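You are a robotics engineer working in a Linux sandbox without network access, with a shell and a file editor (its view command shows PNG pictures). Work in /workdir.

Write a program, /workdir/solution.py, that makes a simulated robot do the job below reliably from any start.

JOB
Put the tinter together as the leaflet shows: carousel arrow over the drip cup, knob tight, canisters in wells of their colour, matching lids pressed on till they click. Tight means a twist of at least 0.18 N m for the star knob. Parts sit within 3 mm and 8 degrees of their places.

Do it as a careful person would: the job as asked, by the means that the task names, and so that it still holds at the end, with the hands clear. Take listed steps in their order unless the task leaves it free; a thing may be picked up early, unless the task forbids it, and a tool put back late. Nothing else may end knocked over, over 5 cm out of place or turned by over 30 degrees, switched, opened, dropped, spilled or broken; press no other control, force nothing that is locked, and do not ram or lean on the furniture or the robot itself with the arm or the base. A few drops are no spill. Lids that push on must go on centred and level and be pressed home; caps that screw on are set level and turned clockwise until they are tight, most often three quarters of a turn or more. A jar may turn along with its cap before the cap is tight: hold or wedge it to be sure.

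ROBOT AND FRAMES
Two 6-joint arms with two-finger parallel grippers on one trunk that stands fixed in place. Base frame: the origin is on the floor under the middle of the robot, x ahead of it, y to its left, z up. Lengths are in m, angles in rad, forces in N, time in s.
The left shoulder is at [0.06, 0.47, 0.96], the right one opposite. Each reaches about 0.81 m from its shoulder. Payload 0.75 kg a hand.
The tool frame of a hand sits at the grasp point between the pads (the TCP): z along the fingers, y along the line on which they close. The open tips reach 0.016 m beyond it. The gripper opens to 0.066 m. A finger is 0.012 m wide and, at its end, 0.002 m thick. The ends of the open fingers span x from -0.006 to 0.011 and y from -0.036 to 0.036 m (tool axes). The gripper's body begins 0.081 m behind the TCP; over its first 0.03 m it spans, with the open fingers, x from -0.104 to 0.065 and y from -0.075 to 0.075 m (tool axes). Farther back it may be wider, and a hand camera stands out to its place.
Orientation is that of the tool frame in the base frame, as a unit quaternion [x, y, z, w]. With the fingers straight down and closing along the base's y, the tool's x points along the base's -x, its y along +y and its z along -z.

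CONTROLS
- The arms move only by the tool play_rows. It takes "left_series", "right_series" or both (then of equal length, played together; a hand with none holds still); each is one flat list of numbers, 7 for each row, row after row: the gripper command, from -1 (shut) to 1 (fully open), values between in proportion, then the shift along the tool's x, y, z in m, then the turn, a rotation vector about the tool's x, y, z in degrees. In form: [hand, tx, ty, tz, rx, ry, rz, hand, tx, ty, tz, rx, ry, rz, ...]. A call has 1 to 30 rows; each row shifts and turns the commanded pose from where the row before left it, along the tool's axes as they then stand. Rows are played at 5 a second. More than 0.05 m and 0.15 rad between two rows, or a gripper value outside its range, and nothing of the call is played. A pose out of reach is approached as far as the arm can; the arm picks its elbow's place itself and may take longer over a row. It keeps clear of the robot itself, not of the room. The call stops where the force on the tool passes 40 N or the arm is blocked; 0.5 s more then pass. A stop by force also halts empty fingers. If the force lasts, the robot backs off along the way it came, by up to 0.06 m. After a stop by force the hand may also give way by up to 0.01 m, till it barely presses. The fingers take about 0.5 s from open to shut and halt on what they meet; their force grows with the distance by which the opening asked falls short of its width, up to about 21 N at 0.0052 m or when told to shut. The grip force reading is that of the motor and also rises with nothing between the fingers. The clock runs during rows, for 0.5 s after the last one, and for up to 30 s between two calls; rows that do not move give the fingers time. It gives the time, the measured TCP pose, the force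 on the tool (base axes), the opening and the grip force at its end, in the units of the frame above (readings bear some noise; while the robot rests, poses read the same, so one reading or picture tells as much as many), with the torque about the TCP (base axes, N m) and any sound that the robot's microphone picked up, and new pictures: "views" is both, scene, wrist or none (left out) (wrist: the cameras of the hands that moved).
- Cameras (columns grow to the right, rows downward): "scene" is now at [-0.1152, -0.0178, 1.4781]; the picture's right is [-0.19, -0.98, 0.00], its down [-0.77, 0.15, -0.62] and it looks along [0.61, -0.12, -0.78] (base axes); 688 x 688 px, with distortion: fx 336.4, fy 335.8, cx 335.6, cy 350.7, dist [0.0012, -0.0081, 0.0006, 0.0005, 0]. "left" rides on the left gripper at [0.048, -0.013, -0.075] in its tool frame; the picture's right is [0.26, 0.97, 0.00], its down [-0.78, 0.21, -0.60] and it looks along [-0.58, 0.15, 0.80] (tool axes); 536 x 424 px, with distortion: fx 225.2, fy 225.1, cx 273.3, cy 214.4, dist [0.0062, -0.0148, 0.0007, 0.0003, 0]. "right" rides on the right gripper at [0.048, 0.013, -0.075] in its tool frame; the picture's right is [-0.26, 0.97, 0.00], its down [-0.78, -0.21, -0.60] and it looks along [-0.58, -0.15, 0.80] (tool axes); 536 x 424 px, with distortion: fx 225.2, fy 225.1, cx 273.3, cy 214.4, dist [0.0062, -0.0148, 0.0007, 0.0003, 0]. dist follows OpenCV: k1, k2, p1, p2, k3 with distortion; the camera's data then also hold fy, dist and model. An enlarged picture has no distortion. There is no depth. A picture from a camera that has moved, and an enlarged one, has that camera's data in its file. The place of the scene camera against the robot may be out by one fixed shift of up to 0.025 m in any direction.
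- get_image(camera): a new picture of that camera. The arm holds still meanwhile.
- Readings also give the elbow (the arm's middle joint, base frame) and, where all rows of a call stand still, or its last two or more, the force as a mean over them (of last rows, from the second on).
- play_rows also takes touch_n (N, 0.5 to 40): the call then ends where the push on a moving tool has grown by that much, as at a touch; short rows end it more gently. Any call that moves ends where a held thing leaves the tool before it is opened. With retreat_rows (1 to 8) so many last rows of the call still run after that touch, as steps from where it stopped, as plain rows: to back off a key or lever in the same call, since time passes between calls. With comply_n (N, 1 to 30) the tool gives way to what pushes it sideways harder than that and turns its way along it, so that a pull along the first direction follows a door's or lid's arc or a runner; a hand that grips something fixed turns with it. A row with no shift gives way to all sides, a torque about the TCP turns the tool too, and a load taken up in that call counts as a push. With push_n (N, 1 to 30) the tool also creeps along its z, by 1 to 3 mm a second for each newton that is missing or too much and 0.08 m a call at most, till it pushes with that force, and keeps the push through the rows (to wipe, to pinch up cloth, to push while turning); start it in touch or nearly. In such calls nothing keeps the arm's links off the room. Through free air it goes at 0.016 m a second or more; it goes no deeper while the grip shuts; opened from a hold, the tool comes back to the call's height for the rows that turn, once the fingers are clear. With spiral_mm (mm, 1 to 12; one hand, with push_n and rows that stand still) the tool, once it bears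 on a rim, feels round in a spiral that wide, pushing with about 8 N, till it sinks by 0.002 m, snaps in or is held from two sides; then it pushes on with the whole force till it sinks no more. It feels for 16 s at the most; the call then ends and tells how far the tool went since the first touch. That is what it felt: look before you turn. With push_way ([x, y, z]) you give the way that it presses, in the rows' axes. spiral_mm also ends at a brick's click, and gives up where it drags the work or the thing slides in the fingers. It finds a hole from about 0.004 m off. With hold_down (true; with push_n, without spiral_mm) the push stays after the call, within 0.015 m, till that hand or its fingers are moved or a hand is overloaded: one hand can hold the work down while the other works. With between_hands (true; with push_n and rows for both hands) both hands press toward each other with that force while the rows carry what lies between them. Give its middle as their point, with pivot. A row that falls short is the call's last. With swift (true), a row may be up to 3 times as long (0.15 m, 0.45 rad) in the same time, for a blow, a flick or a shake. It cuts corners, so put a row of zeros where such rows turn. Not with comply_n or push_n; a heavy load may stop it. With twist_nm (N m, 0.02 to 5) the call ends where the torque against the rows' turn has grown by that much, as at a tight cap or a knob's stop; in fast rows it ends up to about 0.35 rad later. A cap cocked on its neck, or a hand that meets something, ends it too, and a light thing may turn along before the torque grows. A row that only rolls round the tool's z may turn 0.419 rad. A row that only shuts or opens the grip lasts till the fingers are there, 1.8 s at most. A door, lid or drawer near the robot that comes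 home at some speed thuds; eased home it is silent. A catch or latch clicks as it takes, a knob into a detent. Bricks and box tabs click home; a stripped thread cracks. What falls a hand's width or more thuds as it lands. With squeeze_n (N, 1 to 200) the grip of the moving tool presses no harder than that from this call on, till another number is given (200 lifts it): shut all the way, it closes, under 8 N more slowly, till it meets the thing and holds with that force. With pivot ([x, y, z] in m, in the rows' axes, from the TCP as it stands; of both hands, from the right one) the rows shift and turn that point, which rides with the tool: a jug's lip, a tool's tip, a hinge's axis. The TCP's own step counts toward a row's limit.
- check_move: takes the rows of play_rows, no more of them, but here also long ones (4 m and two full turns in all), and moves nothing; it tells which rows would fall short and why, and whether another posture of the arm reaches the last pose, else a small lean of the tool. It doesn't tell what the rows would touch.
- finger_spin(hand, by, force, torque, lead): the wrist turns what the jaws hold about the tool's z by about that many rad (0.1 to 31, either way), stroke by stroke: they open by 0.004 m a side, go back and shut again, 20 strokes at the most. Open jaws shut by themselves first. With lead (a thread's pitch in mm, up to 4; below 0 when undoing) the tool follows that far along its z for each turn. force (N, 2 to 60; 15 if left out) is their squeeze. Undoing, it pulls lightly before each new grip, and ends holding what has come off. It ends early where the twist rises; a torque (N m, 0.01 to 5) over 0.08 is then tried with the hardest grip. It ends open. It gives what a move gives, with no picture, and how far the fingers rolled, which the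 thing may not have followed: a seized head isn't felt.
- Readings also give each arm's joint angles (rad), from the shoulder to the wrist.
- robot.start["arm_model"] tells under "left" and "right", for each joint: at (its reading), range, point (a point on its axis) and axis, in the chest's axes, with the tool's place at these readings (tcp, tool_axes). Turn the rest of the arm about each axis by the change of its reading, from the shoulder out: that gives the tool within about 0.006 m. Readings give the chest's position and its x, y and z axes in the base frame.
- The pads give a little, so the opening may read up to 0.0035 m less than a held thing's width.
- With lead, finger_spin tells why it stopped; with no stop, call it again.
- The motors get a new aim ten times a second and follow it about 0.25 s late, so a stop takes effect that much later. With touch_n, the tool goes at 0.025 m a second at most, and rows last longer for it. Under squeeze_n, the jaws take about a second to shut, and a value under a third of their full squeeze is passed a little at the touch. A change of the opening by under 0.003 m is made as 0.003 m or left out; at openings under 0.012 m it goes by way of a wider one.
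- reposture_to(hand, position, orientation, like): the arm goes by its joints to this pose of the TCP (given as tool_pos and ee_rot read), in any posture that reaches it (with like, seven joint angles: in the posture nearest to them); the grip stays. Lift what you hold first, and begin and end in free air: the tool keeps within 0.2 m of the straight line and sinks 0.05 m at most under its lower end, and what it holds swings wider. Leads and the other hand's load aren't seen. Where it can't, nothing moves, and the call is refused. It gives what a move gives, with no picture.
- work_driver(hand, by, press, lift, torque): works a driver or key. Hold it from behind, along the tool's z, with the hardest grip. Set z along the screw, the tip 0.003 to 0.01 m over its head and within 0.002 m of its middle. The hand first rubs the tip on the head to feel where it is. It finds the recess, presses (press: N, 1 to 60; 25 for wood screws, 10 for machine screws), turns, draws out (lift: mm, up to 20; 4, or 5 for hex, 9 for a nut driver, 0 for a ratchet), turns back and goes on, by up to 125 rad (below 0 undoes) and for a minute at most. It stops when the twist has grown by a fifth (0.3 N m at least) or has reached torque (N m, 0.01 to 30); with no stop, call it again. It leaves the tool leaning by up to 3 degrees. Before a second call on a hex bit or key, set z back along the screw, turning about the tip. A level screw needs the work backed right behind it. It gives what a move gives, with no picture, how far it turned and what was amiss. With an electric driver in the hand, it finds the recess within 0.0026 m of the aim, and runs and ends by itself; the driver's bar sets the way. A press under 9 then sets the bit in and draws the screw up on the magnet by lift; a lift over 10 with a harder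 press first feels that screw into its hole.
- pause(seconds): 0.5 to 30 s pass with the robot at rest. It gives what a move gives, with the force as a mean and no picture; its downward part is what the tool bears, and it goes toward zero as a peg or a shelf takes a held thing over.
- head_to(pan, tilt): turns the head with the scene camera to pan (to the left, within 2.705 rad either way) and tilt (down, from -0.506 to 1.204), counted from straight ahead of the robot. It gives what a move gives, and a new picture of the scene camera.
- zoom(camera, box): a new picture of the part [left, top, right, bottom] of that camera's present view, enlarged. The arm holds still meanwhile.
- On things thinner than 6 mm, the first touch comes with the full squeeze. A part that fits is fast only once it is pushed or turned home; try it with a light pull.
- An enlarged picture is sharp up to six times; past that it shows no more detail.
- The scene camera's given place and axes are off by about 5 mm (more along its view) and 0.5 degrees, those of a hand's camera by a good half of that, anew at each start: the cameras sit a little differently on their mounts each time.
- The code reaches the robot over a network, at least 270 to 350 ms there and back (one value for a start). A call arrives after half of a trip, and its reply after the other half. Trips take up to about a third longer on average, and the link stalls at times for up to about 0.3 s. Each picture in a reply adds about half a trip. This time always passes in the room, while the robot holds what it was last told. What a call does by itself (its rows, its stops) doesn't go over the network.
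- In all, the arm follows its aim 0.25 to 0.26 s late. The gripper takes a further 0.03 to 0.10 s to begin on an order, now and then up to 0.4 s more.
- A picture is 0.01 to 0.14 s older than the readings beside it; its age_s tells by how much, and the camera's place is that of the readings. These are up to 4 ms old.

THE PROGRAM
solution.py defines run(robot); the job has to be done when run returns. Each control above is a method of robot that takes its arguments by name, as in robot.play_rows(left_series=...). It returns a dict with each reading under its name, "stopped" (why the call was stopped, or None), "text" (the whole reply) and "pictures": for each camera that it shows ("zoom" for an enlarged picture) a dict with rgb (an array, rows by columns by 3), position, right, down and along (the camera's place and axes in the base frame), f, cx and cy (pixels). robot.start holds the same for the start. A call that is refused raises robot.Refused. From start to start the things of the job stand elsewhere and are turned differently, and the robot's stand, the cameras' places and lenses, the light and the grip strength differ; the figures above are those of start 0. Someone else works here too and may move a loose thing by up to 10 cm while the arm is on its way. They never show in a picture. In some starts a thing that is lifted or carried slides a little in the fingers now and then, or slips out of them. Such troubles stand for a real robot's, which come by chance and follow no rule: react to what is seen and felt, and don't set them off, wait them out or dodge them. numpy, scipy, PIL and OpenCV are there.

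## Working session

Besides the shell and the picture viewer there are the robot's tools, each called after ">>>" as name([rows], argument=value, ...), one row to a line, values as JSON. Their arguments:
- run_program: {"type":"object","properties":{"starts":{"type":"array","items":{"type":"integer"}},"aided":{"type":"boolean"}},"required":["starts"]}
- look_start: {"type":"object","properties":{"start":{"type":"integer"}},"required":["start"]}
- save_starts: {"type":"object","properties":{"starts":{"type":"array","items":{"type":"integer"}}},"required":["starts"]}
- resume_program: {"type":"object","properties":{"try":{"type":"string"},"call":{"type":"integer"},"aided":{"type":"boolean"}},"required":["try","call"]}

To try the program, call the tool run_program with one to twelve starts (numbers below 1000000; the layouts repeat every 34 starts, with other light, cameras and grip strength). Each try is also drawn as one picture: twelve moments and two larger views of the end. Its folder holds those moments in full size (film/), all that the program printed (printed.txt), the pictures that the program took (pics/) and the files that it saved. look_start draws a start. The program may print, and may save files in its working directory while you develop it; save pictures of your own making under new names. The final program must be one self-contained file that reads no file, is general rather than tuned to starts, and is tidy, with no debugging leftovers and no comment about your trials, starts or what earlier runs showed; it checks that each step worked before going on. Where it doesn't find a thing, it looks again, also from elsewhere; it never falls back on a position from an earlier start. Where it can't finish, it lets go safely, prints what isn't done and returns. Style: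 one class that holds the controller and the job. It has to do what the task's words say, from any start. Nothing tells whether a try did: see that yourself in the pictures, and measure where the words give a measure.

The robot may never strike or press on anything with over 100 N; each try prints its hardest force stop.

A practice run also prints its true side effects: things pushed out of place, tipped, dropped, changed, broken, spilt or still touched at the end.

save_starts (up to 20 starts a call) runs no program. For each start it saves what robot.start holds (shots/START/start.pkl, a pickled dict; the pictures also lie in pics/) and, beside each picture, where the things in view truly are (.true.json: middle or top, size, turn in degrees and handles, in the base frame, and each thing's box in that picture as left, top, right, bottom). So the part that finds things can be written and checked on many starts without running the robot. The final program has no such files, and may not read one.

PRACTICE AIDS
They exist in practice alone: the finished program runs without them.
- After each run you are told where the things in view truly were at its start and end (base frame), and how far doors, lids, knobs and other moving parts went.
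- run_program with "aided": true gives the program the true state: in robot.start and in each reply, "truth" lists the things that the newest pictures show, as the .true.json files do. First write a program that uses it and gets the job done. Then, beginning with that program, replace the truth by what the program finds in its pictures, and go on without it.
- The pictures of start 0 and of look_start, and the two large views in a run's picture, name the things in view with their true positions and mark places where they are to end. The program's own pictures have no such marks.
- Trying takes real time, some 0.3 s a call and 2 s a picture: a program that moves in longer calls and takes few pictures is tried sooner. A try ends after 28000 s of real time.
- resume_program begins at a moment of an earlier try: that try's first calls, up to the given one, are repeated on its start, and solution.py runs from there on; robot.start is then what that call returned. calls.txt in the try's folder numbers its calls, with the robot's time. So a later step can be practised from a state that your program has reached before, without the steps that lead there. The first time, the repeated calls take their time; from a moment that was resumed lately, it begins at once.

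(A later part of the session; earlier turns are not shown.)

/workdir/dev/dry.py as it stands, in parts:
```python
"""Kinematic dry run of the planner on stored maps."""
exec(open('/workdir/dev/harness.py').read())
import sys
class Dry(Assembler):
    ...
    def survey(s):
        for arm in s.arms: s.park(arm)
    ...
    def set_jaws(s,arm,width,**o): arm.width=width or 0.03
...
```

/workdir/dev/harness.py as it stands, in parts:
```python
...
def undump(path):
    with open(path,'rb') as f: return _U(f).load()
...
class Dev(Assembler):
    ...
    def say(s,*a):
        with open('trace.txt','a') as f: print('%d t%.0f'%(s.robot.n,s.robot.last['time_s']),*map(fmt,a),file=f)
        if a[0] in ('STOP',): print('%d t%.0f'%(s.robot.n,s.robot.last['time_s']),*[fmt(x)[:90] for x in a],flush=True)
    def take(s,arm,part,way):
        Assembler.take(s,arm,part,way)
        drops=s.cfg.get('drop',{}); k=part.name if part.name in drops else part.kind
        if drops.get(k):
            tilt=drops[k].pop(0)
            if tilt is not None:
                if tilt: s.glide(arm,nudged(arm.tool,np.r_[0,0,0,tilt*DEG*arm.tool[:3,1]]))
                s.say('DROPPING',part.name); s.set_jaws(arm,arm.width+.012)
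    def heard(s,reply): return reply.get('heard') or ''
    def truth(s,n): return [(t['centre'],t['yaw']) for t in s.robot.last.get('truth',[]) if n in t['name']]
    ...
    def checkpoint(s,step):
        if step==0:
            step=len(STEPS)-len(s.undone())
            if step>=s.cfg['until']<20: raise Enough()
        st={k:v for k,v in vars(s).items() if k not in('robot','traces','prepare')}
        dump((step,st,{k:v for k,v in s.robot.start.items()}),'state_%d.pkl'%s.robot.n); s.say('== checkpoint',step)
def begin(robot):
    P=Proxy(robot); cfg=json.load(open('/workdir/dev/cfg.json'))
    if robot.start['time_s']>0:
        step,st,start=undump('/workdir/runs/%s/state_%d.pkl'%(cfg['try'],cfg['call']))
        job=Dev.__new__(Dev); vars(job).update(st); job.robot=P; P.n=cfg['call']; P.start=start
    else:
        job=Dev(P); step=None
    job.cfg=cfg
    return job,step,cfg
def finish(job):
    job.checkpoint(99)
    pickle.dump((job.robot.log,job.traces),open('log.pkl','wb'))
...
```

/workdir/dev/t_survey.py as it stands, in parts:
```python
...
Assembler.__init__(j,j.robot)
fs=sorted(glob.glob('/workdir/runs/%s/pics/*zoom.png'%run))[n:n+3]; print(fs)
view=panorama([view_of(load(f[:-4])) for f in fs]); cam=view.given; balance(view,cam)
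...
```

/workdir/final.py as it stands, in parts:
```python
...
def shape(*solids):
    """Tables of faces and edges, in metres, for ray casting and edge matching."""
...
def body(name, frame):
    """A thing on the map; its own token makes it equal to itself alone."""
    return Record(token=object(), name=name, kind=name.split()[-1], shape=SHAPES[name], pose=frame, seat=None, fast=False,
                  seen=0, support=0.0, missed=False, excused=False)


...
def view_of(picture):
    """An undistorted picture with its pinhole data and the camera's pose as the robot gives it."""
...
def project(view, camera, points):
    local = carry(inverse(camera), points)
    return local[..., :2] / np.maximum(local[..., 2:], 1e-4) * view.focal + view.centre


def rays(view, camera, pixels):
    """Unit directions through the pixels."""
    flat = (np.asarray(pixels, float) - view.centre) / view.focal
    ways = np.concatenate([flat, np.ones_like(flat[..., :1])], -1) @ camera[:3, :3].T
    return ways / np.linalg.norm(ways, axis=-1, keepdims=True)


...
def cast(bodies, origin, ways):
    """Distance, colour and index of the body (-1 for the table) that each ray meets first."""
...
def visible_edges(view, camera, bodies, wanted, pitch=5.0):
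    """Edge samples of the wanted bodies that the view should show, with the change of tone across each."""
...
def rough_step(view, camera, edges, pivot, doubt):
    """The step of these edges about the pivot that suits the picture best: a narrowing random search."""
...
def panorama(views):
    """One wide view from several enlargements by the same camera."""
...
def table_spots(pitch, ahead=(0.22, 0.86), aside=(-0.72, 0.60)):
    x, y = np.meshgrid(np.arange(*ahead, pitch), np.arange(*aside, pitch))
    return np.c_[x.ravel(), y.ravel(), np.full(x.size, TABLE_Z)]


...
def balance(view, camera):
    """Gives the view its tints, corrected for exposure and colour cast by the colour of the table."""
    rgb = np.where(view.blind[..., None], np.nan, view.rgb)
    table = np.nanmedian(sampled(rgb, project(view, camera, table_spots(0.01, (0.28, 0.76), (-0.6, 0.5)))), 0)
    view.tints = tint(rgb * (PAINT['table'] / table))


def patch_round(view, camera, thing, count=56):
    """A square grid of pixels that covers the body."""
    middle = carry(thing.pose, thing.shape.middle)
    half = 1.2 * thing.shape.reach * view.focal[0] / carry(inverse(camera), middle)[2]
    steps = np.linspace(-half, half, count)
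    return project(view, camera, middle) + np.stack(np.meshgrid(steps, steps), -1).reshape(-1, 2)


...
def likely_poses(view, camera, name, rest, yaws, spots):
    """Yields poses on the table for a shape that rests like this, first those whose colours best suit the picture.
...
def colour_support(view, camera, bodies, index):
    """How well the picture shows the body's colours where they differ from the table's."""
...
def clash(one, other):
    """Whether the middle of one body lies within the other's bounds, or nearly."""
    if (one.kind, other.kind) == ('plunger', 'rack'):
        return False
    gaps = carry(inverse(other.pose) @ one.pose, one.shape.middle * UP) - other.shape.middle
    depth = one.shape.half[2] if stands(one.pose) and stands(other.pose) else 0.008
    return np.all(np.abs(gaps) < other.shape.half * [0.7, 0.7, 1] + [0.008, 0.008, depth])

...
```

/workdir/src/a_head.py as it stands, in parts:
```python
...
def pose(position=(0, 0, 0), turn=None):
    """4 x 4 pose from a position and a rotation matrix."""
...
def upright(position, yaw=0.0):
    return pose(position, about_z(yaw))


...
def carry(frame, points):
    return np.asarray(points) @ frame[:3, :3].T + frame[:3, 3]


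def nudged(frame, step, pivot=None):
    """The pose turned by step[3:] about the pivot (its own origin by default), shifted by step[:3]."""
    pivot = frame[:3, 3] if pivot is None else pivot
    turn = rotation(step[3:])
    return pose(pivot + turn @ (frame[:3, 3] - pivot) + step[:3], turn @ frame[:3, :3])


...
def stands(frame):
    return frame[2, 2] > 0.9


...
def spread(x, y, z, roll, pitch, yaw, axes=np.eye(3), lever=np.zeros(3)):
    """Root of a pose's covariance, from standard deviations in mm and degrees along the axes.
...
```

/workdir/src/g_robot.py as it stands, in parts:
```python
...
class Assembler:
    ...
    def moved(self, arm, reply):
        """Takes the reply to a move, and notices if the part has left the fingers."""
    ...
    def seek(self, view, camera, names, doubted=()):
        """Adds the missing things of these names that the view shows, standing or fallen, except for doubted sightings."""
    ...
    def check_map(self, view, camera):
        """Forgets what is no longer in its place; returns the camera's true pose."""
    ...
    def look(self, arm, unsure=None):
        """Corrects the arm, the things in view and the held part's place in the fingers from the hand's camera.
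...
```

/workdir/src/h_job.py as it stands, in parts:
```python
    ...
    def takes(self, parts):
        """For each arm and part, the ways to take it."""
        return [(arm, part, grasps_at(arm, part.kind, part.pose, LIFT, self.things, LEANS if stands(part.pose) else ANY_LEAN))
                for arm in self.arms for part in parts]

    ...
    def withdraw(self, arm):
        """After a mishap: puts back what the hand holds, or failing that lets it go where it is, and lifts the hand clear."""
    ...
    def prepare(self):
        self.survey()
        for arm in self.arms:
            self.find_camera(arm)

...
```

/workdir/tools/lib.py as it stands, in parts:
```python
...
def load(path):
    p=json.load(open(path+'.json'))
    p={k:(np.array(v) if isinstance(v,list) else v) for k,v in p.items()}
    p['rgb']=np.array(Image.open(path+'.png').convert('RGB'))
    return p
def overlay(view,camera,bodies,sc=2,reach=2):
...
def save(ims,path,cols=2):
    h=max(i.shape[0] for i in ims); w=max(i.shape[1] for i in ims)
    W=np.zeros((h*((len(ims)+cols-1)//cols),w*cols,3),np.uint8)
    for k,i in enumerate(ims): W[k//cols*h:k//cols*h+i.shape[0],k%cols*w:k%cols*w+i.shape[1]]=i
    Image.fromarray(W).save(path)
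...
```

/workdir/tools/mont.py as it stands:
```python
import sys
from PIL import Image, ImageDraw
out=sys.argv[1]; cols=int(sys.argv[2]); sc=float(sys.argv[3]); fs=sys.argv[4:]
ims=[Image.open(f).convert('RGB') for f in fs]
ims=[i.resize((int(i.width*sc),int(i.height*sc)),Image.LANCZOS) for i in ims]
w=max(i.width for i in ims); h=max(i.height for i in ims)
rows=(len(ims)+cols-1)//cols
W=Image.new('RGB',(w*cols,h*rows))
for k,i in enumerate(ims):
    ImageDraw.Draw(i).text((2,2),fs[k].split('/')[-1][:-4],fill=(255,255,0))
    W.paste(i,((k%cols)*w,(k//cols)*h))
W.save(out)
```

View /workdir/runs/031_start117/survey_356.jpg

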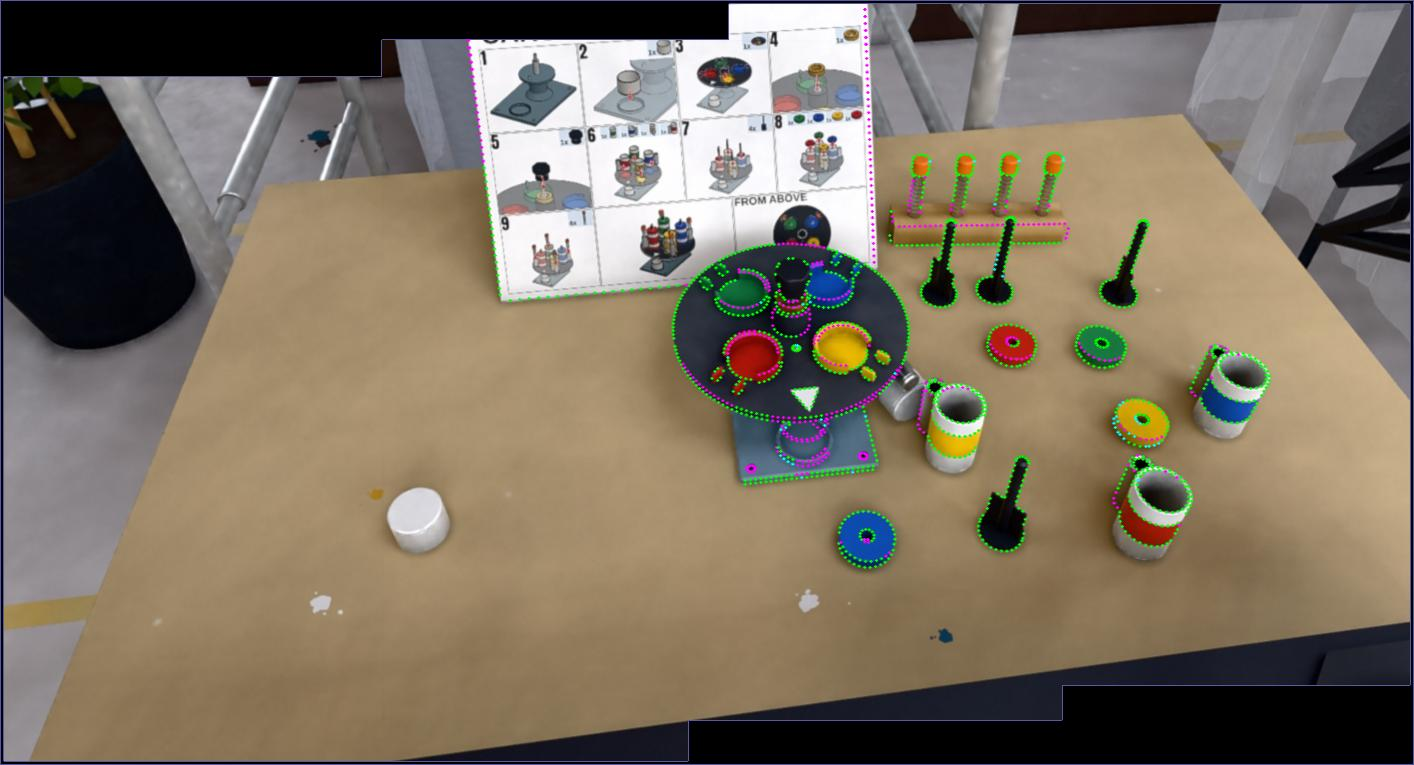

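```bash
cd /workdir && ls runs/031_start118 | grep -v look_ | tr '\n' ' '; echo; grep -v "look \[" runs/031_start118/trace.txt | grep -v "  survey" | grep -v travel | cut -c1-220 | head -150 | grep -v "above\|seen \["
```

```text
calls.txt film film.png log.pkl pics printed.txt scout_1005.jpg scout_1010.jpg scout_1021.jpg scout_1024.jpg scout_1030.jpg scout_1036.jpg scout_1039.jpg scout_1045.jpg scout_1052.jpg scout_1056.jpg scout_1060.jpg scout_1066.jpg scout_1073.jpg scout_1079.jpg scout_1086.jpg scout_1091.jpg scout_306.jpg scout_309.jpg scout_313.jpg scout_319.jpg scout_325.jpg scout_329.jpg scout_332.jpg scout_336.jpg scout_339.jpg scout_346.jpg scout_356.jpg scout_360.jpg scout_363.jpg scout_366.jpg scout_380.jpg scout_385.jpg scout_389.jpg scout_395.jpg scout_401.jpg scout_405.jpg scout_408.jpg scout_412.jpg scout_415.jpg scout_422.jpg scout_432.jpg scout_436.jpg scout_439.jpg scout_442.jpg scout_456.jpg scout_461.jpg scout_465.jpg scout_471.jpg scout_477.jpg scout_481.jpg scout_484.jpg scout_488.jpg scout_491.jpg scout_498.jpg scout_508.jpg scout_512.jpg scout_515.jpg scout_518.jpg scout_532.jpg scout_537.jpg scout_541.jpg scout_547.jpg scout_553.jpg scout_557.jpg scout_560.jpg scout_564.jpg scout_567.jpg scout_574.jpg scout_584.jpg scout_588.jpg scout_591.jpg scout_594.jpg scout_779.jpg scout_782.jpg scout_788.jpg scout_794.jpg scout_797.jpg scout_803.jpg scout_810.jpg scout_814.jpg scout_818.jpg scout_824.jpg scout_831.jpg scout_837.jpg scout_844.jpg scout_849.jpg scout_860.jpg scout_863.jpg scout_869.jpg scout_875.jpg scout_878.jpg scout_884.jpg scout_891.jpg scout_895.jpg scout_899.jpg scout_905.jpg scout_912.jpg scout_918.jpg scout_925.jpg scout_930.jpg scout_940.jpg scout_943.jpg scout_949.jpg scout_955.jpg scout_958.jpg scout_964.jpg scout_971.jpg scout_975.jpg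 scout_979.jpg scout_985.jpg scout_992.jpg scout_998.jpg solution.py state_10.pkl state_1123.pkl state_177.pkl state_265.pkl state_71.pkl state_736.pkl survey_1018.jpg survey_1099.jpg survey_1102.jpg survey_1105.jpg survey_1108.jpg survey_1111.jpg survey_1114.jpg survey_1117.jpg survey_1120.jpg survey_1123.jpg survey_215.jpg survey_303.jpg survey_375.jpg survey_43.jpg survey_451.jpg survey_527.jpg survey_6.jpg survey_603.jpg survey_606.jpg survey_609.jpg survey_612.jpg survey_711.jpg survey_776.jpg survey_857.jpg survey_937.jpg trace.txt 
7 t6 mount left [3.3 2.6 -1.3 -2.5 0.4 -0.7] 0.67
9 t6 mount right [1.2 0.7 1.9 -2.2 1.6 2.3] 0.50
10 t6 == checkpoint 0
10 t6 cup left lean/heading [40.0 250.0] 310.00 cost 1.33 2.54 final
19 t35   width 44.5 miss [1.6 -0.1 0.9 -2.2 -4.8 -6.0] 125 1.00
23 t40 STOP stopped in row 6 (left hand): the force on the tool passed its limit at 46 N (the readings are from after the stop); the commanded pose is now the measured one
23 t40 MISHAP the left arm was stopped: stopped in row 6 (left hand): the force on the tool passed its limit at 46 N (the readings are from after the stop); the commanded pose is now the measured one
35 t54   left [0.2 -0.0 -0.2 5.1 -4.4 -0.0] 103 1.00
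43 t64 cup left lean/heading [40.0 250.0] 320.00 cost 1.33 1.95 final
52 t80   width 44.5 miss [1.1 -0.1 0.5 0.2 -5.3 -0.3] 126 1.00
   REFUSED reposture_to {'hand': 'left', 'position': [0.544, 0.05, 0.953], 'like': [0.743, 0.522, 0.0, 1.525, -1.096, 0.102, -2.363], 'orientation': [0.758, -0.417, 0.496, 0.068]}
57 t86 refused [4.4 1.8 23.2 -19.2 -6.5 -20.6] [7.4 5.3 15.4 -11.0 1.0 -23.5]
65 t98   PECK cup 4.70 0 [0.4 -0.5 -0.4]
71 t105   left [0.6 -0.5 -0.6 3.3 -8.6 0.0] 101 0.99
71 t105 == checkpoint 1
71 t105 carousel left lean/heading [30.0 260.0] 260.00 cost 1.05 0.99 [360.0 80.0 740.0]
83 t127   width 35.2 miss [1.6 0.9 -0.5 -0.8 -3.2 7.0] 441 0.73
97 t143   left [-0.1 0.0 0.1 -2.3 -1.8 -1.8] 413 0.78
97 t143 blue lid right lean/heading [20.0 190.0] 210.00 cost 2.86 1.65 [300.0 -100.0 740.0]
106 t161   width 46.7 miss [0.6 1.4 -0.1 1.7 -5.4 4.6] 82 0.79
121 t179   left [1.8 0.5 0.3 -1.5 6.9 -0.0] 69 0.78
121 t179 stirrer right lean/heading [30.0 90.0] 100.00 cost 1.18 1.01 [340.0 -180.0 740.0]
131 t196   width 8.7 miss [-0.7 0.1 -1.2 -3.2 -0.9 -0.5] 19 0.95
146 t214   left [0.2 -1.5 -0.1 1.1 0.2 -0.0] 16 0.94
146 t214 carousel right lean/heading [30.0 80.0] 80.00 cost 1.17 1.23 final
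154 t226   width 35.2 miss [1.6 2.7 3.5 9.1 -11.2 -4.7] 450 0.82
165 t240   PECK carousel 55.00 0 [1.6 -3.0 47.9]
167 t244   PECK carousel 36.00 0 [0.5 -1.5 29.4]
171 t249   PECK carousel 6.60 0 [-0.2 -0.3 0.4]
177 t257   left [0.1 0.3 0.3 -0.3 0.8 -0.6] 411 0.73
177 t257 == checkpoint 2
177 t257 spacer left lean/heading [30.0 250.0] 240.00 cost 1.52 1.62 [340.0 40.0 740.0]
185 t272   width 29.1 miss [-0.5 -0.1 2.0 -3.1 -2.3 4.4] 63 0.51
189 t278 DROPPING spacer
202 t294   left [0.0 0.0 0.0 0.0 0.0 0.0] 36 0.00
202 t294 spacer right lean/heading [30.0 100.0] 70.00 cost 1.91 1.95 final
208 t305 MISHAP the spacer is not where it was
215 t311   seek spacer (np.float64(0.48), [0.5, 0.285, 0.74], np.float64(1.0))
215 t311 spacer left lean/heading [30.0 260.0] 250.00 cost 1.53 1.62 [340.0 40.0 740.0]
222 t326   width 29.1 miss [1.6 -1.8 2.0 -4.0 -7.0 -4.8] 64 0.59
236 t342   left [0.1 -0.2 0.6 0.6 -0.1 -0.0] 45 0.51
236 t342 spacer right lean/heading [30.0 100.0] 70.00 cost 1.91 1.96 final
246 t358   width 28.9 miss [1.3 2.2 2.6 8.5 -0.7 -5.7] 70 0.57
257 t372   PECK spacer 21.00 0 [-0.4 -1.0 15.9]
259 t375   PECK spacer 4.00 0 [0.1 -0.5 0.6]
265 t382   left [0.3 -0.5 1.0 1.2 1.6 0.0] 37 0.95
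265 t382 == checkpoint 3
265 t382 knob left lean/heading [30.0 240.0] 240.00 cost 0.86 0.95 [340.0 40.0 740.0]
273 t399   width 30.2 miss [-0.1 -2.2 -0.5 -5.2 -2.6 -3.6] 30 1.00
277 t404 DROPPING knob
290 t420   left [0.0 0.0 0.0 0.0 0.0 0.0] 24 0.00
290 t420 knob right lean/heading [30.0 90.0] 60.00 cost 1.33 1.16 final
296 t430 MISHAP the knob is not where it was
303 t437   seek knob
306 t450   seek knob
309 t455   seek knob
313 t464   seek knob
319 t476   seek knob
325 t490   seek knob
329 t499   seek knob
332 t504   seek knob
336 t512   seek knob
339 t518   seek knob
346 t533   seek knob
356 t553   seek knob
360 t561   seek knob
363 t568   seek knob
366 t574   seek knob
366 t574 MISHAP the knob is not to be seen
375 t587   seek knob
380 t604   seek knob
385 t614   seek knob
389 t623   seek knob
395 t636   seek knob
401 t650   seek knob
405 t660   seek knob
408 t665   seek knob
412 t674   seek knob
415 t680   seek knob
422 t694   seek knob
432 t714   seek knob
436 t723   seek knob
439 t730   seek knob
442 t736   seek knob
442 t736 MISHAP the knob is not to be seen
451 t749   seek knob
456 t765   seek knob
461 t775   seek knob
465 t784   seek knob
471 t797   seek knob
477 t811   seek knob
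481 t820   seek knob
484 t825   seek knob
488 t834   seek knob
491 t839   seek knob
498 t854   seek knob
508 t874   seek knob
512 t883   seek knob
515 t889   seek knob
518 t896   seek knob
518 t896 MISHAP the knob is not to be seen
527 t909   seek knob
532 t926   seek knob
537 t937   seek knob
541 t946   seek knob
547 t959   seek knob
553 t973   seek knob
557 t982   seek knob
560 t987   seek knob
564 t996   seek knob
567 t1002   seek knob
574 t1016   seek knob
584 t1036   seek knob
588 t1044   seek knob
591 t1051   seek knob
594 t1058   seek knob
594 t1058 MISHAP the knob is not to be seen
603 t1071   seek knob
603 t1071 MISHAP the knob is not to be seen
606 t1071   seek knob
606 t1071 MISHAP the knob is not to be seen
609 t1071   seek knob
609 t1071 MISHAP the knob is not to be seen
612 t1071   seek knob (np.float64(0.15), [0.657, 0.432, 0.752], np.float64(0.1))
612 t1071 knob left lean/heading [60.0 10.0] 300.00 cost 2.21 3.15 final
619 t1119   width 31.2 miss [0.2 0.1 -1.0 1.6 1.7 3.3] 39 0.44
   REFUSED reposture_to {'hand': 'left', 'position': [0.54, -0.105, 0.967], 'like': [0.822, 0.937, 0.0, 0.729, 0.484, 0.448, 2.63], 'orientation': [0.75, -0.415, 0.441, 0.268]}
624 t1124 refused [1.9 8.6 8.4 -3.8 12.9 16.7] [8.2 9.5 7.5 4.8 4.5 26.2]
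631 t1137   PECK knob 4.60 0 [0.8 -0.8 6.9]
635 t1142   PECK knob 4.60 1 [-0.7 -1.1 6.7]
639 t1148   PECK knob 4.60 2 [-1.1 -0.9 6.3]
```

```bash
cd /workdir && python tools/mont.py /tmp/m.jpg 3 1 runs/031_start117/scout_359.jpg runs/031_start117/scout_362.jpg runs/031_start117/scout_366.jpg runs/031_start117/scout_370.jpg runs/031_start117/scout_373.jpg runs/031_start117/scout_376.jpg && python tools/mont.py /tmp/m2.jpg 1 0.9 runs/031_start118/survey_303.jpg runs/031_start118/survey_776.jpg
```

```text
(no output)
```

View /tmp/m.jpg

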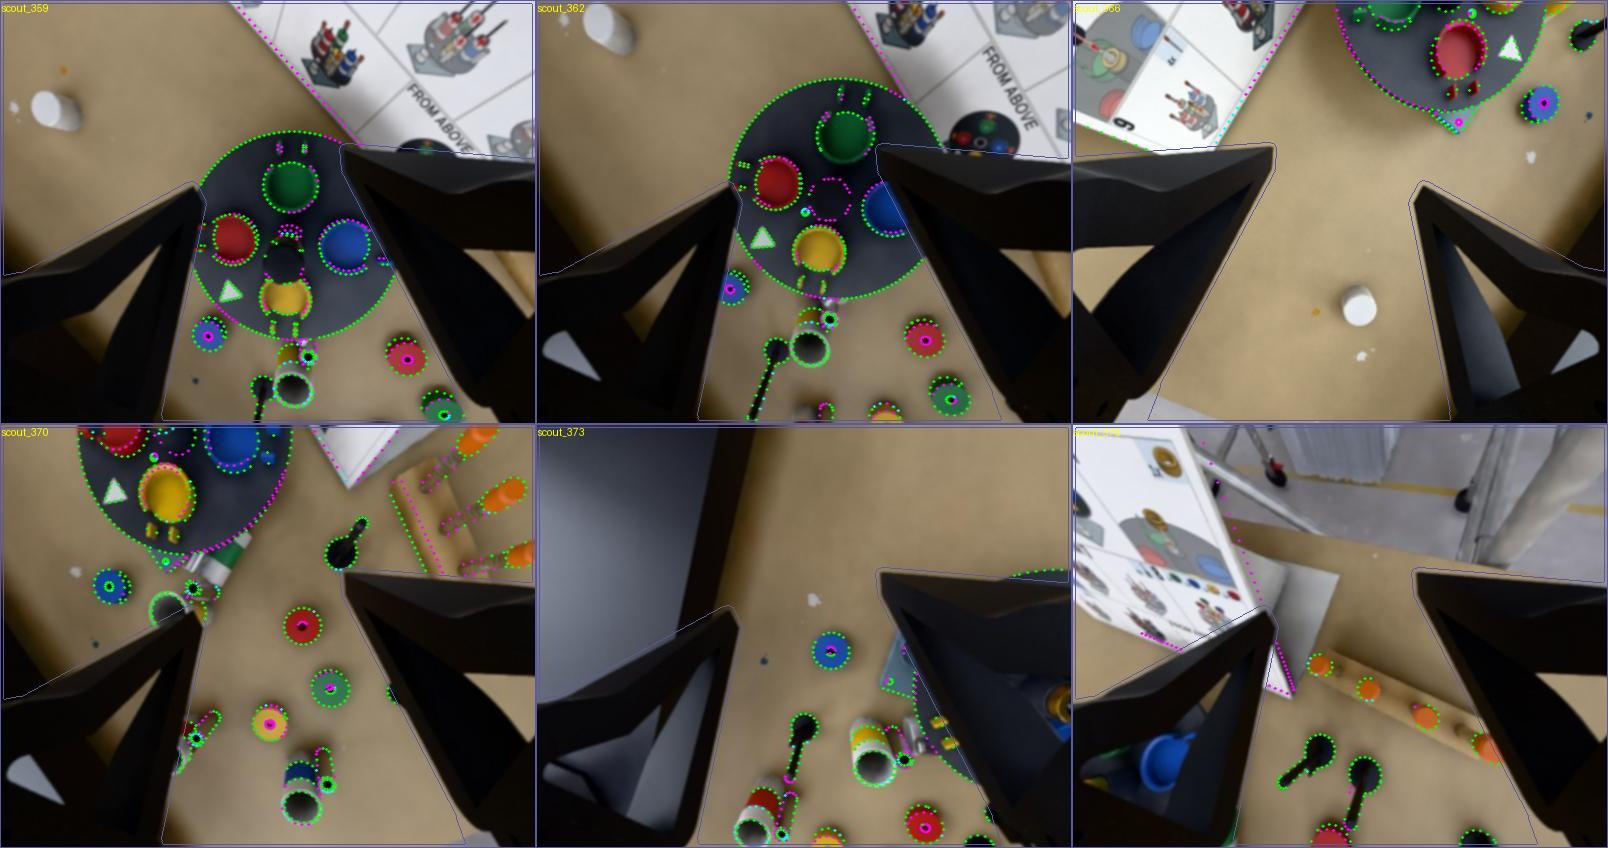

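View /tmp/m2.jpg

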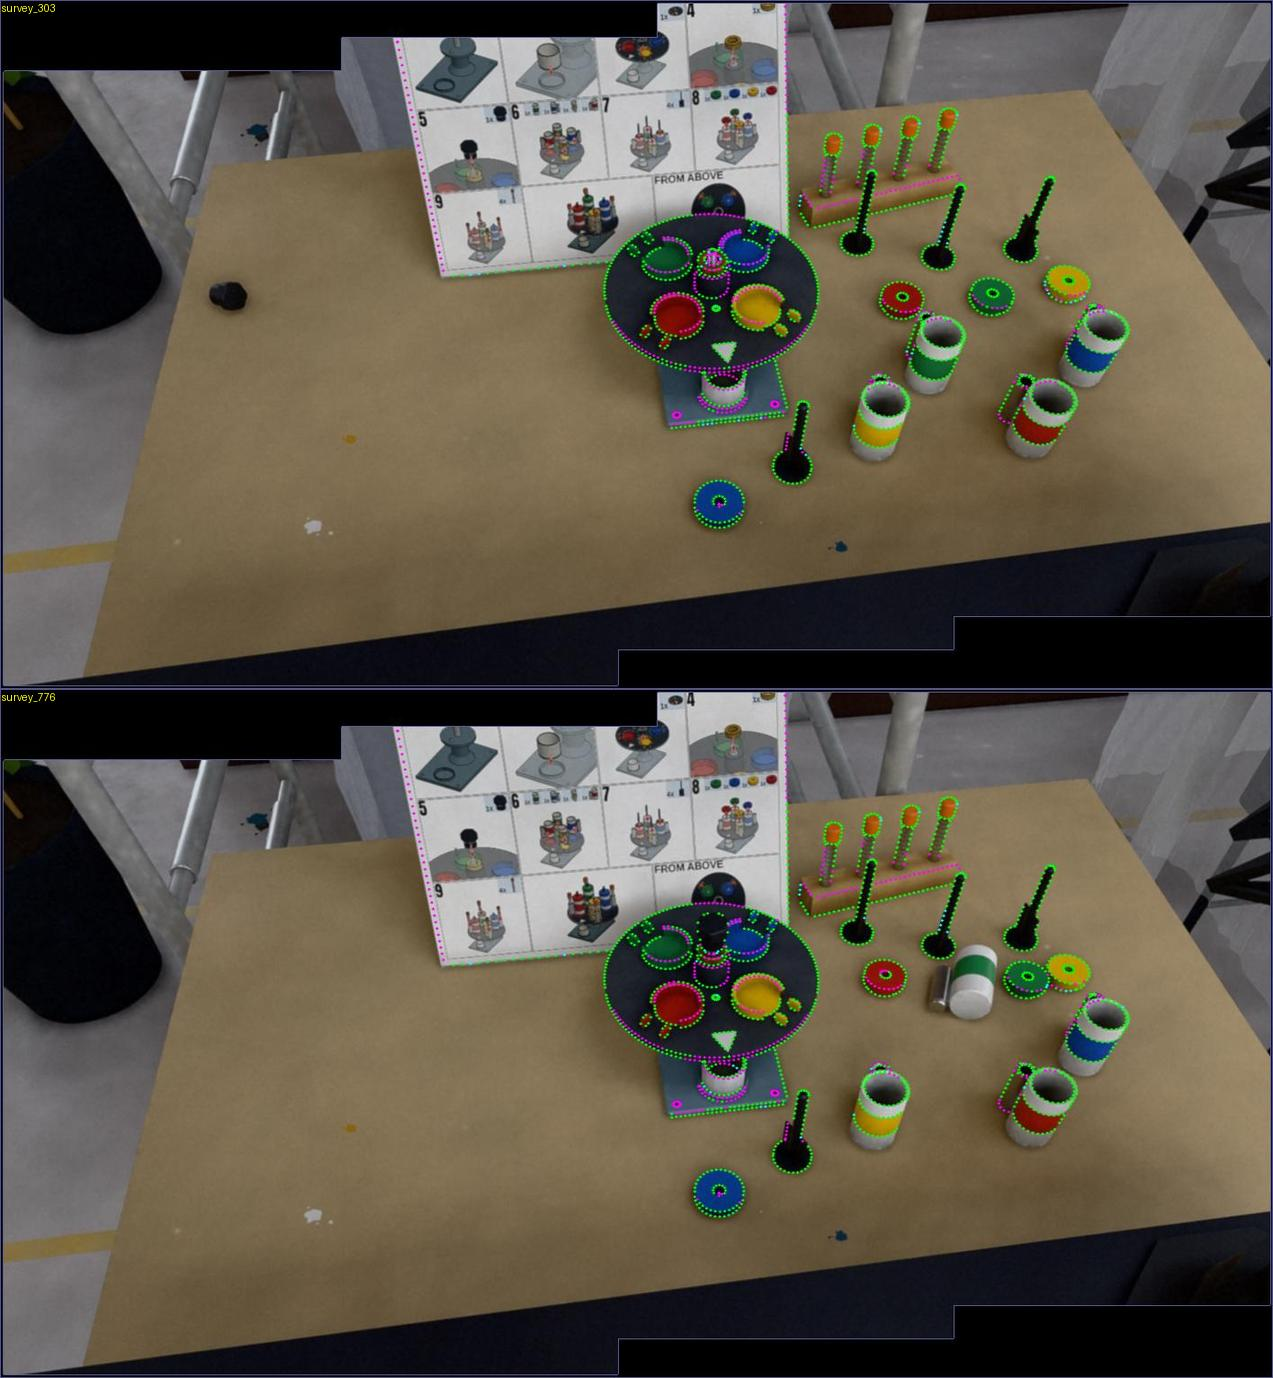

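```bash
cd /workdir && ls runs/031_start118/pics | head -5; ls runs/031_start118/pics | grep zoom | tr '\n' ' ' | cut -c1-1500; echo; head -3 runs/031_start118/calls.txt; grep -n zoom runs/031_start118/calls.txt | head -30 | cut -c1-80
```

```text
000_left.json
000_left.png
000_right.json
000_right.png
000_scene.json
005_zoom.json 005_zoom.png 006_zoom.json 006_zoom.png 007_zoom.json 007_zoom.png 051_zoom.json 051_zoom.png 052_zoom.json 052_zoom.png 053_zoom.json 053_zoom.png 1003_zoom.json 1003_zoom.png 1004_zoom.json 1004_zoom.png 1005_zoom.json 1005_zoom.png 1086_zoom.json 1086_zoom.png 1087_zoom.json 1087_zoom.png 1088_zoom.json 1088_zoom.png 1169_zoom.json 1169_zoom.png 1170_zoom.json 1170_zoom.png 1171_zoom.json 1171_zoom.png 1172_zoom.json 1172_zoom.png 1173_zoom.json 1173_zoom.png 1174_zoom.json 1174_zoom.png 1175_zoom.json 1175_zoom.png 1176_zoom.json 1176_zoom.png 1177_zoom.json 1177_zoom.png 1178_zoom.json 1178_zoom.png 1179_zoom.json 1179_zoom.png 1180_zoom.json 1180_zoom.png 1181_zoom.json 1181_zoom.png 1182_zoom.json 1182_zoom.png 1183_zoom.json 1183_zoom.png 1184_zoom.json 1184_zoom.png 1185_zoom.json 1185_zoom.png 1186_zoom.json 1186_zoom.png 1187_zoom.json 1187_zoom.png 1189_zoom.json 1189_zoom.png 1190_zoom.json 1190_zoom.png 1191_zoom.json 1191_zoom.png 1192_zoom.json 1192_zoom.png 1193_zoom.json 1193_zoom.png 1194_zoom.json 1194_zoom.png 1195_zoom.json 1195_zoom.png 1196_zoom.json 1196_zoom.png 249_zoom.json 249_zoom.png 250_zoom.json 250_zoom.png 251_zoom.json 251_zoom.png 343_zoom.json 343_zoom.png 344_zoom.json 344_zoom.png 345_zoom.json 345_zoom.png 420_zoom.json 420_zoom.png 421_zoom.json 421_zoom.png 422_zoom.json 422_zoom.png 501_zoom.json 501_zoom.png 502_zoom.json 502_zoom.png 503_zoom.json 503_zoom.png 580_zoom.json 580_zoom.png 581_zoom.json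 581_zoom.png 582

1 1.9 s reposture_to
2 4.0 s reposture_to
3 6.4 s reposture_to
4:4 6.8 s zoom
5:5 7.3 s zoom
6:6 7.9 s zoom
41:41 64.0 s zoom
42:42 64.5 s zoom
43:43 65.0 s zoom
212:212 311.7 s zoom
213:213 312.3 s zoom
214:214 312.8 s zoom
300:300 437.0 s zoom
301:301 437.5 s zoom
302:302 438.1 s zoom
372:372 587.6 s zoom
373:373 588.2 s zoom
374:374 588.7 s zoom
448:448 749.4 s zoom
449:449 749.9 s zoom
450:450 750.5 s zoom
524:524 909.1 s zoom
525:525 909.6 s zoom
526:526 910.2 s zoom
600:600 1071.2 s zoom
601:601 1071.8 s zoom
602:602 1072.3 s zoom
603:603 1081.1 s zoom
604:604 1081.7 s zoom
605:605 1082.3 s zoom
606:606 1091.3 s zoom
607:607 1091.9 s zoom
608:608 1092.5 s zoom
```

```bash
cd /workdir && cat > dev/t_fallen.py <<'EOF'
exec(open('/workdir/dev/harness.py').read())
import sys
def survey_view(run,k):
    fs=sorted(glob.glob('/workdir/runs/%s/pics/*zoom.png'%run),key=lambda f:int(os.path.basename(f).split('_')[0]))[3*k:3*k+3]
    return panorama([view_of(load(f[:-4])) for f in fs])
def job_at(run,n):
    step,st,start=undump('/workdir/runs/%s/state_%d.pkl'%(run,n))
    j=Dev.__new__(Dev); vars(j).update(st); j.say=lambda *a:None
    return j
def survey_index(run,n):
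    c=[int(l.split()[0]) for l in open('/workdir/runs/%s/calls.txt'%run) if 'zoom' in l]
    return c.index(n)//3
EOF
cat > /tmp/t1.py <<'EOF'
exec(open('/workdir/dev/t_fallen.py').read())
for run,state,n,name in (('031_start118',736,776,'green canister'),('031_start118',265,303,'knob')):
    j=job_at(run,state); view=survey_view(run,survey_index(run,n)); cam=j.scene_error@view.given; balance(view,cam)
    cam=j.check_map(view,cam); j.things=[t for t in j.things if t.name!=name]
    j.seek(view,cam,[k for k in STOCK if k!=name])
    ims=[]
    for rest in FALLEN[name.split()[-1]]:
        spots=table_spots(0.003); spots = spots[np.all(np.abs(project(view, cam, spots) / view.blind.shape[::-1] - 0.5) < 0.5, 1)]
        t=time.time()
        for f in islice(likely_poses(view,cam,name,rest,np.arange(0,360,15)*DEG if abs(rest[2,2])<.5 else [None],spots),5):
            b=body(name,f); cl=[o.name for o in j.things if clash(b,o)]
            bodies=j.things+[b]; fit([view],cam,FIXED,bodies,{len(j.things):spread(3,3,0,0,0,5)},(6,3,2))
            print(name,f[:3,3],np.arctan2(f[1,2],f[0,2])/DEG,cl,'->',b.pose[:3,3],b.seen,round(b.support,2),round(colour_support(view,cam,bodies,len(j.things)),2))
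        print(time.time()-t)
EOF
python /tmp/t1.py
```

```text
Traceback (most recent call last):
  File "/tmp/t1.py", line 3, in <module>
    j=job_at(run,state); view=survey_view(run,survey_index(run,n)); cam=j.scene_error@view.given; balance(view,cam)
                                              ~~~~~~~~~~~~^^^^^^^
  File "<string>", line 12, in survey_index
ValueError: 776 is not in list
```

```bash
cd /workdir && sed -i 's/    return c.index(n)\/\/3/    return int(np.abs(np.array(c[2::3])-n).argmin())/' dev/t_fallen.py && python /tmp/t1.py
```

```text
green canister [0.289 0.601 0.763] -90.00000000000001 [] -> [0.2891 0.6011 0.763 ] 68 0.0 0.61
green canister [0.364 0.622 0.763] -90.00000000000001 [] -> [0.3631 0.622  0.763 ] 63 0.06 0.6
green canister [ 0.471 -0.489  0.763] 0.0 [] -> [ 0.4716 -0.4896  0.763 ] 70 0.07 0.41
green canister [0.256 0.592 0.763] -90.00000000000001 [] -> [0.2556 0.5924 0.763 ] 66 0.0 0.61
green canister [0.406 0.634 0.763] -90.00000000000001 [] -> [0.406 0.634 0.763] 61 0.0 0.65
5.906541585922241
green canister [ 0.2566 -0.6837  0.763 ] 105.0 [] -> [ 0.2566 -0.6837  0.763 ] 73 0.0 0.34
green canister [ 0.2806 -0.6957  0.763 ] 105.0 [] -> [ 0.2806 -0.6957  0.763 ] 73 0.0 0.34
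green canister [ 0.3136 -0.7137  0.763 ] 105.0 [] -> [ 0.3136 -0.7137  0.763 ] 70 0.0 0.33
green canister [ 0.3406 -0.7287  0.763 ] 105.0 [] -> [ 0.3406 -0.7287  0.763 ] 71 0.0 0.33
green canister [ 0.3646 -0.7407  0.763 ] 105.0 [] -> [ 0.3646 -0.7408  0.763 ] 66 0.0 0.33
6.002167224884033
green canister [ 0.556  -0.474   0.8138] -34.35005204268579 [] -> [ 0.5553 -0.4731  0.8138] 64 0.09 0.39
green canister [ 0.532  -0.498   0.8138] -36.69602082543613 [] -> [ 0.5298 -0.4948  0.8138] 66 0.14 0.31
green canister [ 0.514  -0.525   0.8138] -38.968517017379256 [] -> [ 0.5142 -0.5247  0.8138] 59 0.05 0.32
green canister [ 0.256  -0.198   0.8138] -26.353096204407258 [] -> [ 0.2558 -0.1985  0.8138] 54 0.02 0.4
green canister [ 0.433  -0.264   0.8138] -24.525950966846246 [] -> [ 0.433  -0.264   0.8138] 42 0.0 0.4
0.36536478996276855
knob [0.6424 0.4185 0.7523] -75.00000000000003 [] -> [0.6445 0.4185 0.7523] 16 0.12 0.36
knob [ 0.6424 -0.3105  0.7523] -75.00000000000003 ['stirrer'] -> [ 0.6431 -0.3113  0.7523] 7 0.57 0.36
knob [ 0.6064 -0.4005  0.7523] -75.00000000000003 ['stirrer'] -> [ 0.606  -0.4012  0.7523] 8 0.38 0.33
knob [ 0.6409 -0.5409  0.7523] 135.0 ['stirrer'] -> [ 0.6409 -0.5409  0.7523] 2 0.0 0.19
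knob [0.6709 0.4329 0.7523] -135.0 [] -> [0.67   0.4307 0.7523] 13 0.23 0.39
5.8265297412872314
knob [0.652  0.42   0.7674] 29.18254149858619 [] -> [0.6516 0.4201 0.7674] 15 0.2 0.36
knob [ 0.652  -0.327   0.7674] -22.17137413904679 ['stirrer'] -> [ 0.6525 -0.3252  0.7674] 10 0.2 0.32
knob [ 0.631  -0.534   0.7674] -34.762258813171016 ['stirrer'] -> [ 0.6302 -0.5351  0.7674] 6 0.17 0.15
knob [ 0.358  -0.186   0.7674] -19.96582462036937 ['stirrer'] -> [ 0.358  -0.1875  0.7674] 10 0.2 0.26
knob [ 0.613  -0.42    0.7674] -29.065512473472495 ['stirrer'] -> [ 0.6124 -0.4207  0.7674] 10 0.3 0.29
0.36977434158325195
```

```bash
cd /workdir && cat > /tmp/t2.py <<'EOF'
exec(open('/workdir/dev/t_fallen.py').read())
ims=[]
for run,state,n,name,c in (('031_start118',736,776,'green canister',(0.54,-0.415)),('031_start118',265,303,'knob',(0.657,0.425))):
    j=job_at(run,state); view=survey_view(run,survey_index(run,n)); cam=j.scene_error@view.given; balance(view,cam)
    cam=j.check_map(view,cam); j.things=[t for t in j.things if t.name!=name]
    j.seek(view,cam,[k for k in STOCK if k!=name])
    res=[]
    t=time.time()
    for ri,rest in enumerate(FALLEN[name.split()[-1]]):
        for yaw in range(0,360,20):
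            f=upright([*c,TABLE_Z],yaw*DEG)@rest; b=body(name,f); bodies=j.things+[b]; i=len(j.things); piv=np.array([*c,TABLE_Z])
            d=spread(6,6,0,0,0,8)
            b.pose=nudged(f,rough_step(view,cam,visible_edges(view,cam,bodies,[i],3),piv,d),piv)
            fit([view],cam,FIXED,bodies,{i:spread(3,3,0,0,0,5)},(6,3,2))
            res.append((b.support,colour_support(view,cam,bodies,i),b.seen,ri,yaw,b))
    print(time.time()-t)
    res.sort(key=lambda r:-r[0])
    for r in res[:6]:
        b=r[-1]; print(name,np.round(r[:5],2),b.pose[:3,3],np.arctan2(b.pose[1,2],b.pose[0,2])/DEG)
    for r in res[:2]:
        b=r[-1]; p=project(view,cam,carry(b.pose,b.shape.middle)); x,y=(p*4).astype(int)
        ims.append(overlay(view,cam,j.things+[b],4)[y-220:y+220,x-220:x+220])
    b=res[0][-1]; px=patch_round(view,cam,b,220); _,col,own=cast([b],cam[:3,3],rays(view,cam,px))
    ims.append(cv2.resize(col.reshape(220,220,3).clip(0,255).astype(np.uint8),None,fx=2,fy=2))
save(ims,'/tmp/m.jpg',3)
EOF
python /tmp/t2.py
```

```text
2.6282787322998047
green canister [ 0.66  0.54 58.    1.    0.  ] [ 0.4994 -0.4169  0.763 ] -23.69180677713554
green canister [  0.66   0.54  58.     1.   320.  ] [ 0.4994 -0.4167  0.763 ] -23.88475979718007
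green canister [  0.66   0.54  58.     1.   340.  ] [ 0.4994 -0.4168  0.763 ] -23.853327746545606
green canister [ 0.58  0.55 60.    0.    0.  ] [ 0.4995 -0.4165  0.763 ] -24.11077659728443
green canister [  0.58   0.56  60.     0.   320.  ] [ 0.4997 -0.416   0.763 ] -24.65160507458925
green canister [  0.58   0.56  60.     0.   340.  ] [ 0.4996 -0.4163  0.763 ] -24.30977752760656
0.8421683311462402
knob [  0.69   0.43  13.     0.   240.  ] [0.6627 0.432  0.7523] -120.7720235964209
knob [  0.69   0.43  16.     0.   280.  ] [0.6526 0.4326 0.7523] -89.20923582538124
knob [  0.67   0.44  15.     0.   260.  ] [0.6533 0.4326 0.7523] -93.93701982535015
knob [ 0.6   0.39 15.    0.   60.  ] [0.6476 0.4059 0.7523] 58.050104360370796
knob [  0.57   0.43  14.     0.   220.  ] [0.6652 0.4307 0.7523] -129.3116070503118
knob [ 0.56  0.39 16.    0.   40.  ] [0.6468 0.4067 0.7523] 54.02834371092106
```

View /tmp/m.jpg

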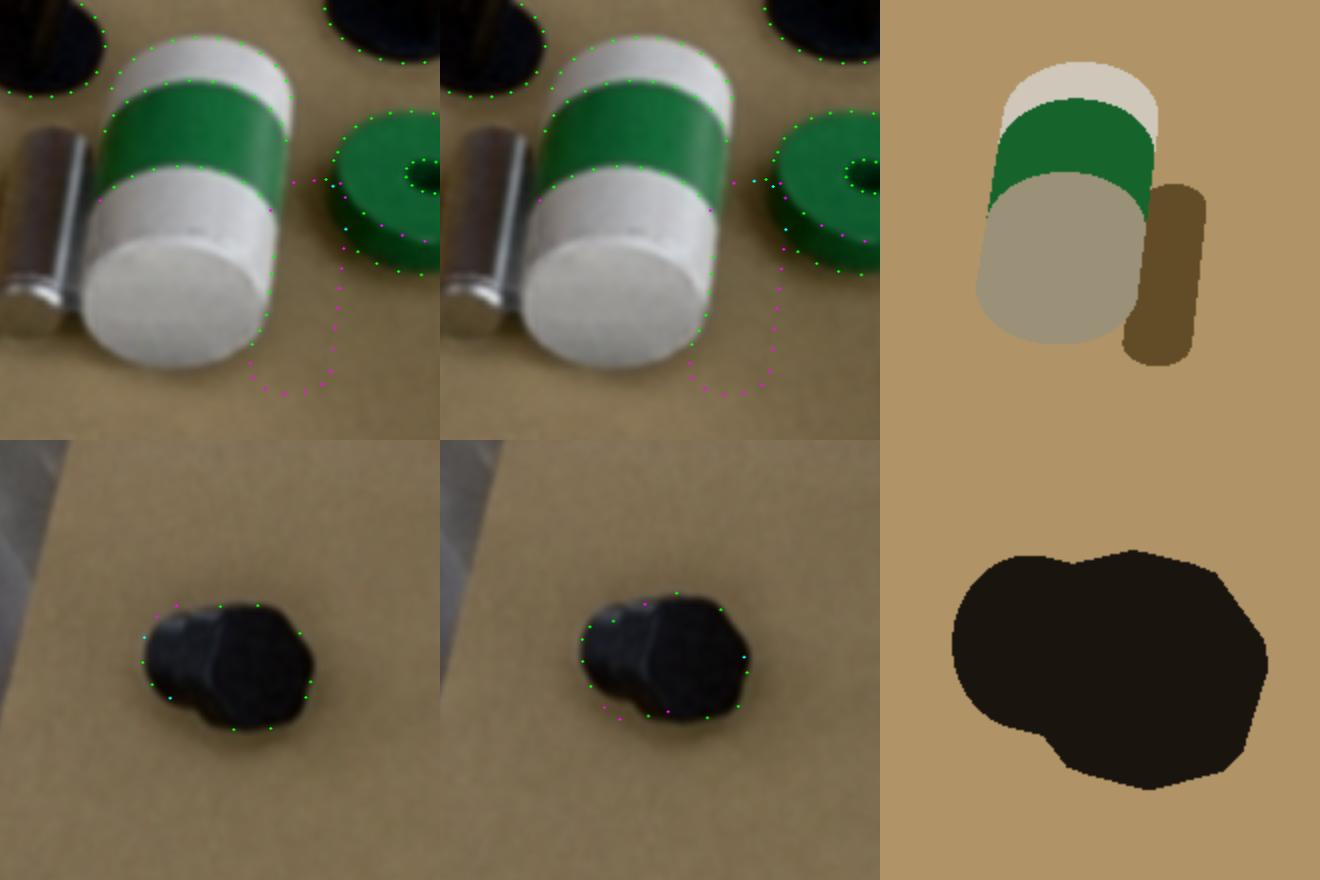

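```bash
cd /workdir && python - <<'EOF'
import re
p='dev/harness.py'; s=open(p).read()
s=s.replace("""                s.say('DROPPING',part.name); s.set_jaws(arm,arm.width+.012)
""","""                s.say('DROPPING',part.name); wide=min((arm.width+.008)/.033-1,1)
                s.robot.play_rows(**{arm.name+'_series':[wide,0,0,0,0,0,0]*3})
                s.moved(arm,s.robot.play_rows(**{arm.name+'_series':[-1,0,0,0,0,0,0]}))
                s.look(arm)
""")
s+='''
def run_drops(robot):
    job,step,cfg=begin(robot)
    try:
        job.prepare()
        for part in [t for k in cfg['kinds'] for t in job.things if t.kind==k]:
            if part not in job.things or not stands(part.pose): continue
            job.cfg['drop']={part.kind:[0]}
            try:
                ways=[(w,a) for a,_,ws in job.takes([part]) for w in ws]
                if not ways: continue
                w,a=min(ways,key=lambda o:o[0][0]); job.take(a,part,w)
            except RuntimeError as e: job.say('MISHAP',e)
            try:
                for a in job.arms: job.withdraw(a)
                job.survey(); job.checkpoint(1)
                job.say('TRUTH',[(t['name'],t['centre'],t['yaw']) for t in job.robot.last.get('truth',[]) if part.kind in t['name']])
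            except RuntimeError as e: job.say('MISHAP',e)
    except Exception: traceback.print_exc(file=__import__('sys').stdout)
    finish(job)
'''
open(p,'w').write(s)
EOF
echo '{"until":20,"kinds":["plunger","stirrer","canister","knob","lid","cup","spacer"]}' > dev/cfg.json
cat > solution.py <<'EOF'
exec(open('/workdir/dev/harness.py').read())
def run(robot): run_drops(robot)
EOF
```

```text
(no output)
```

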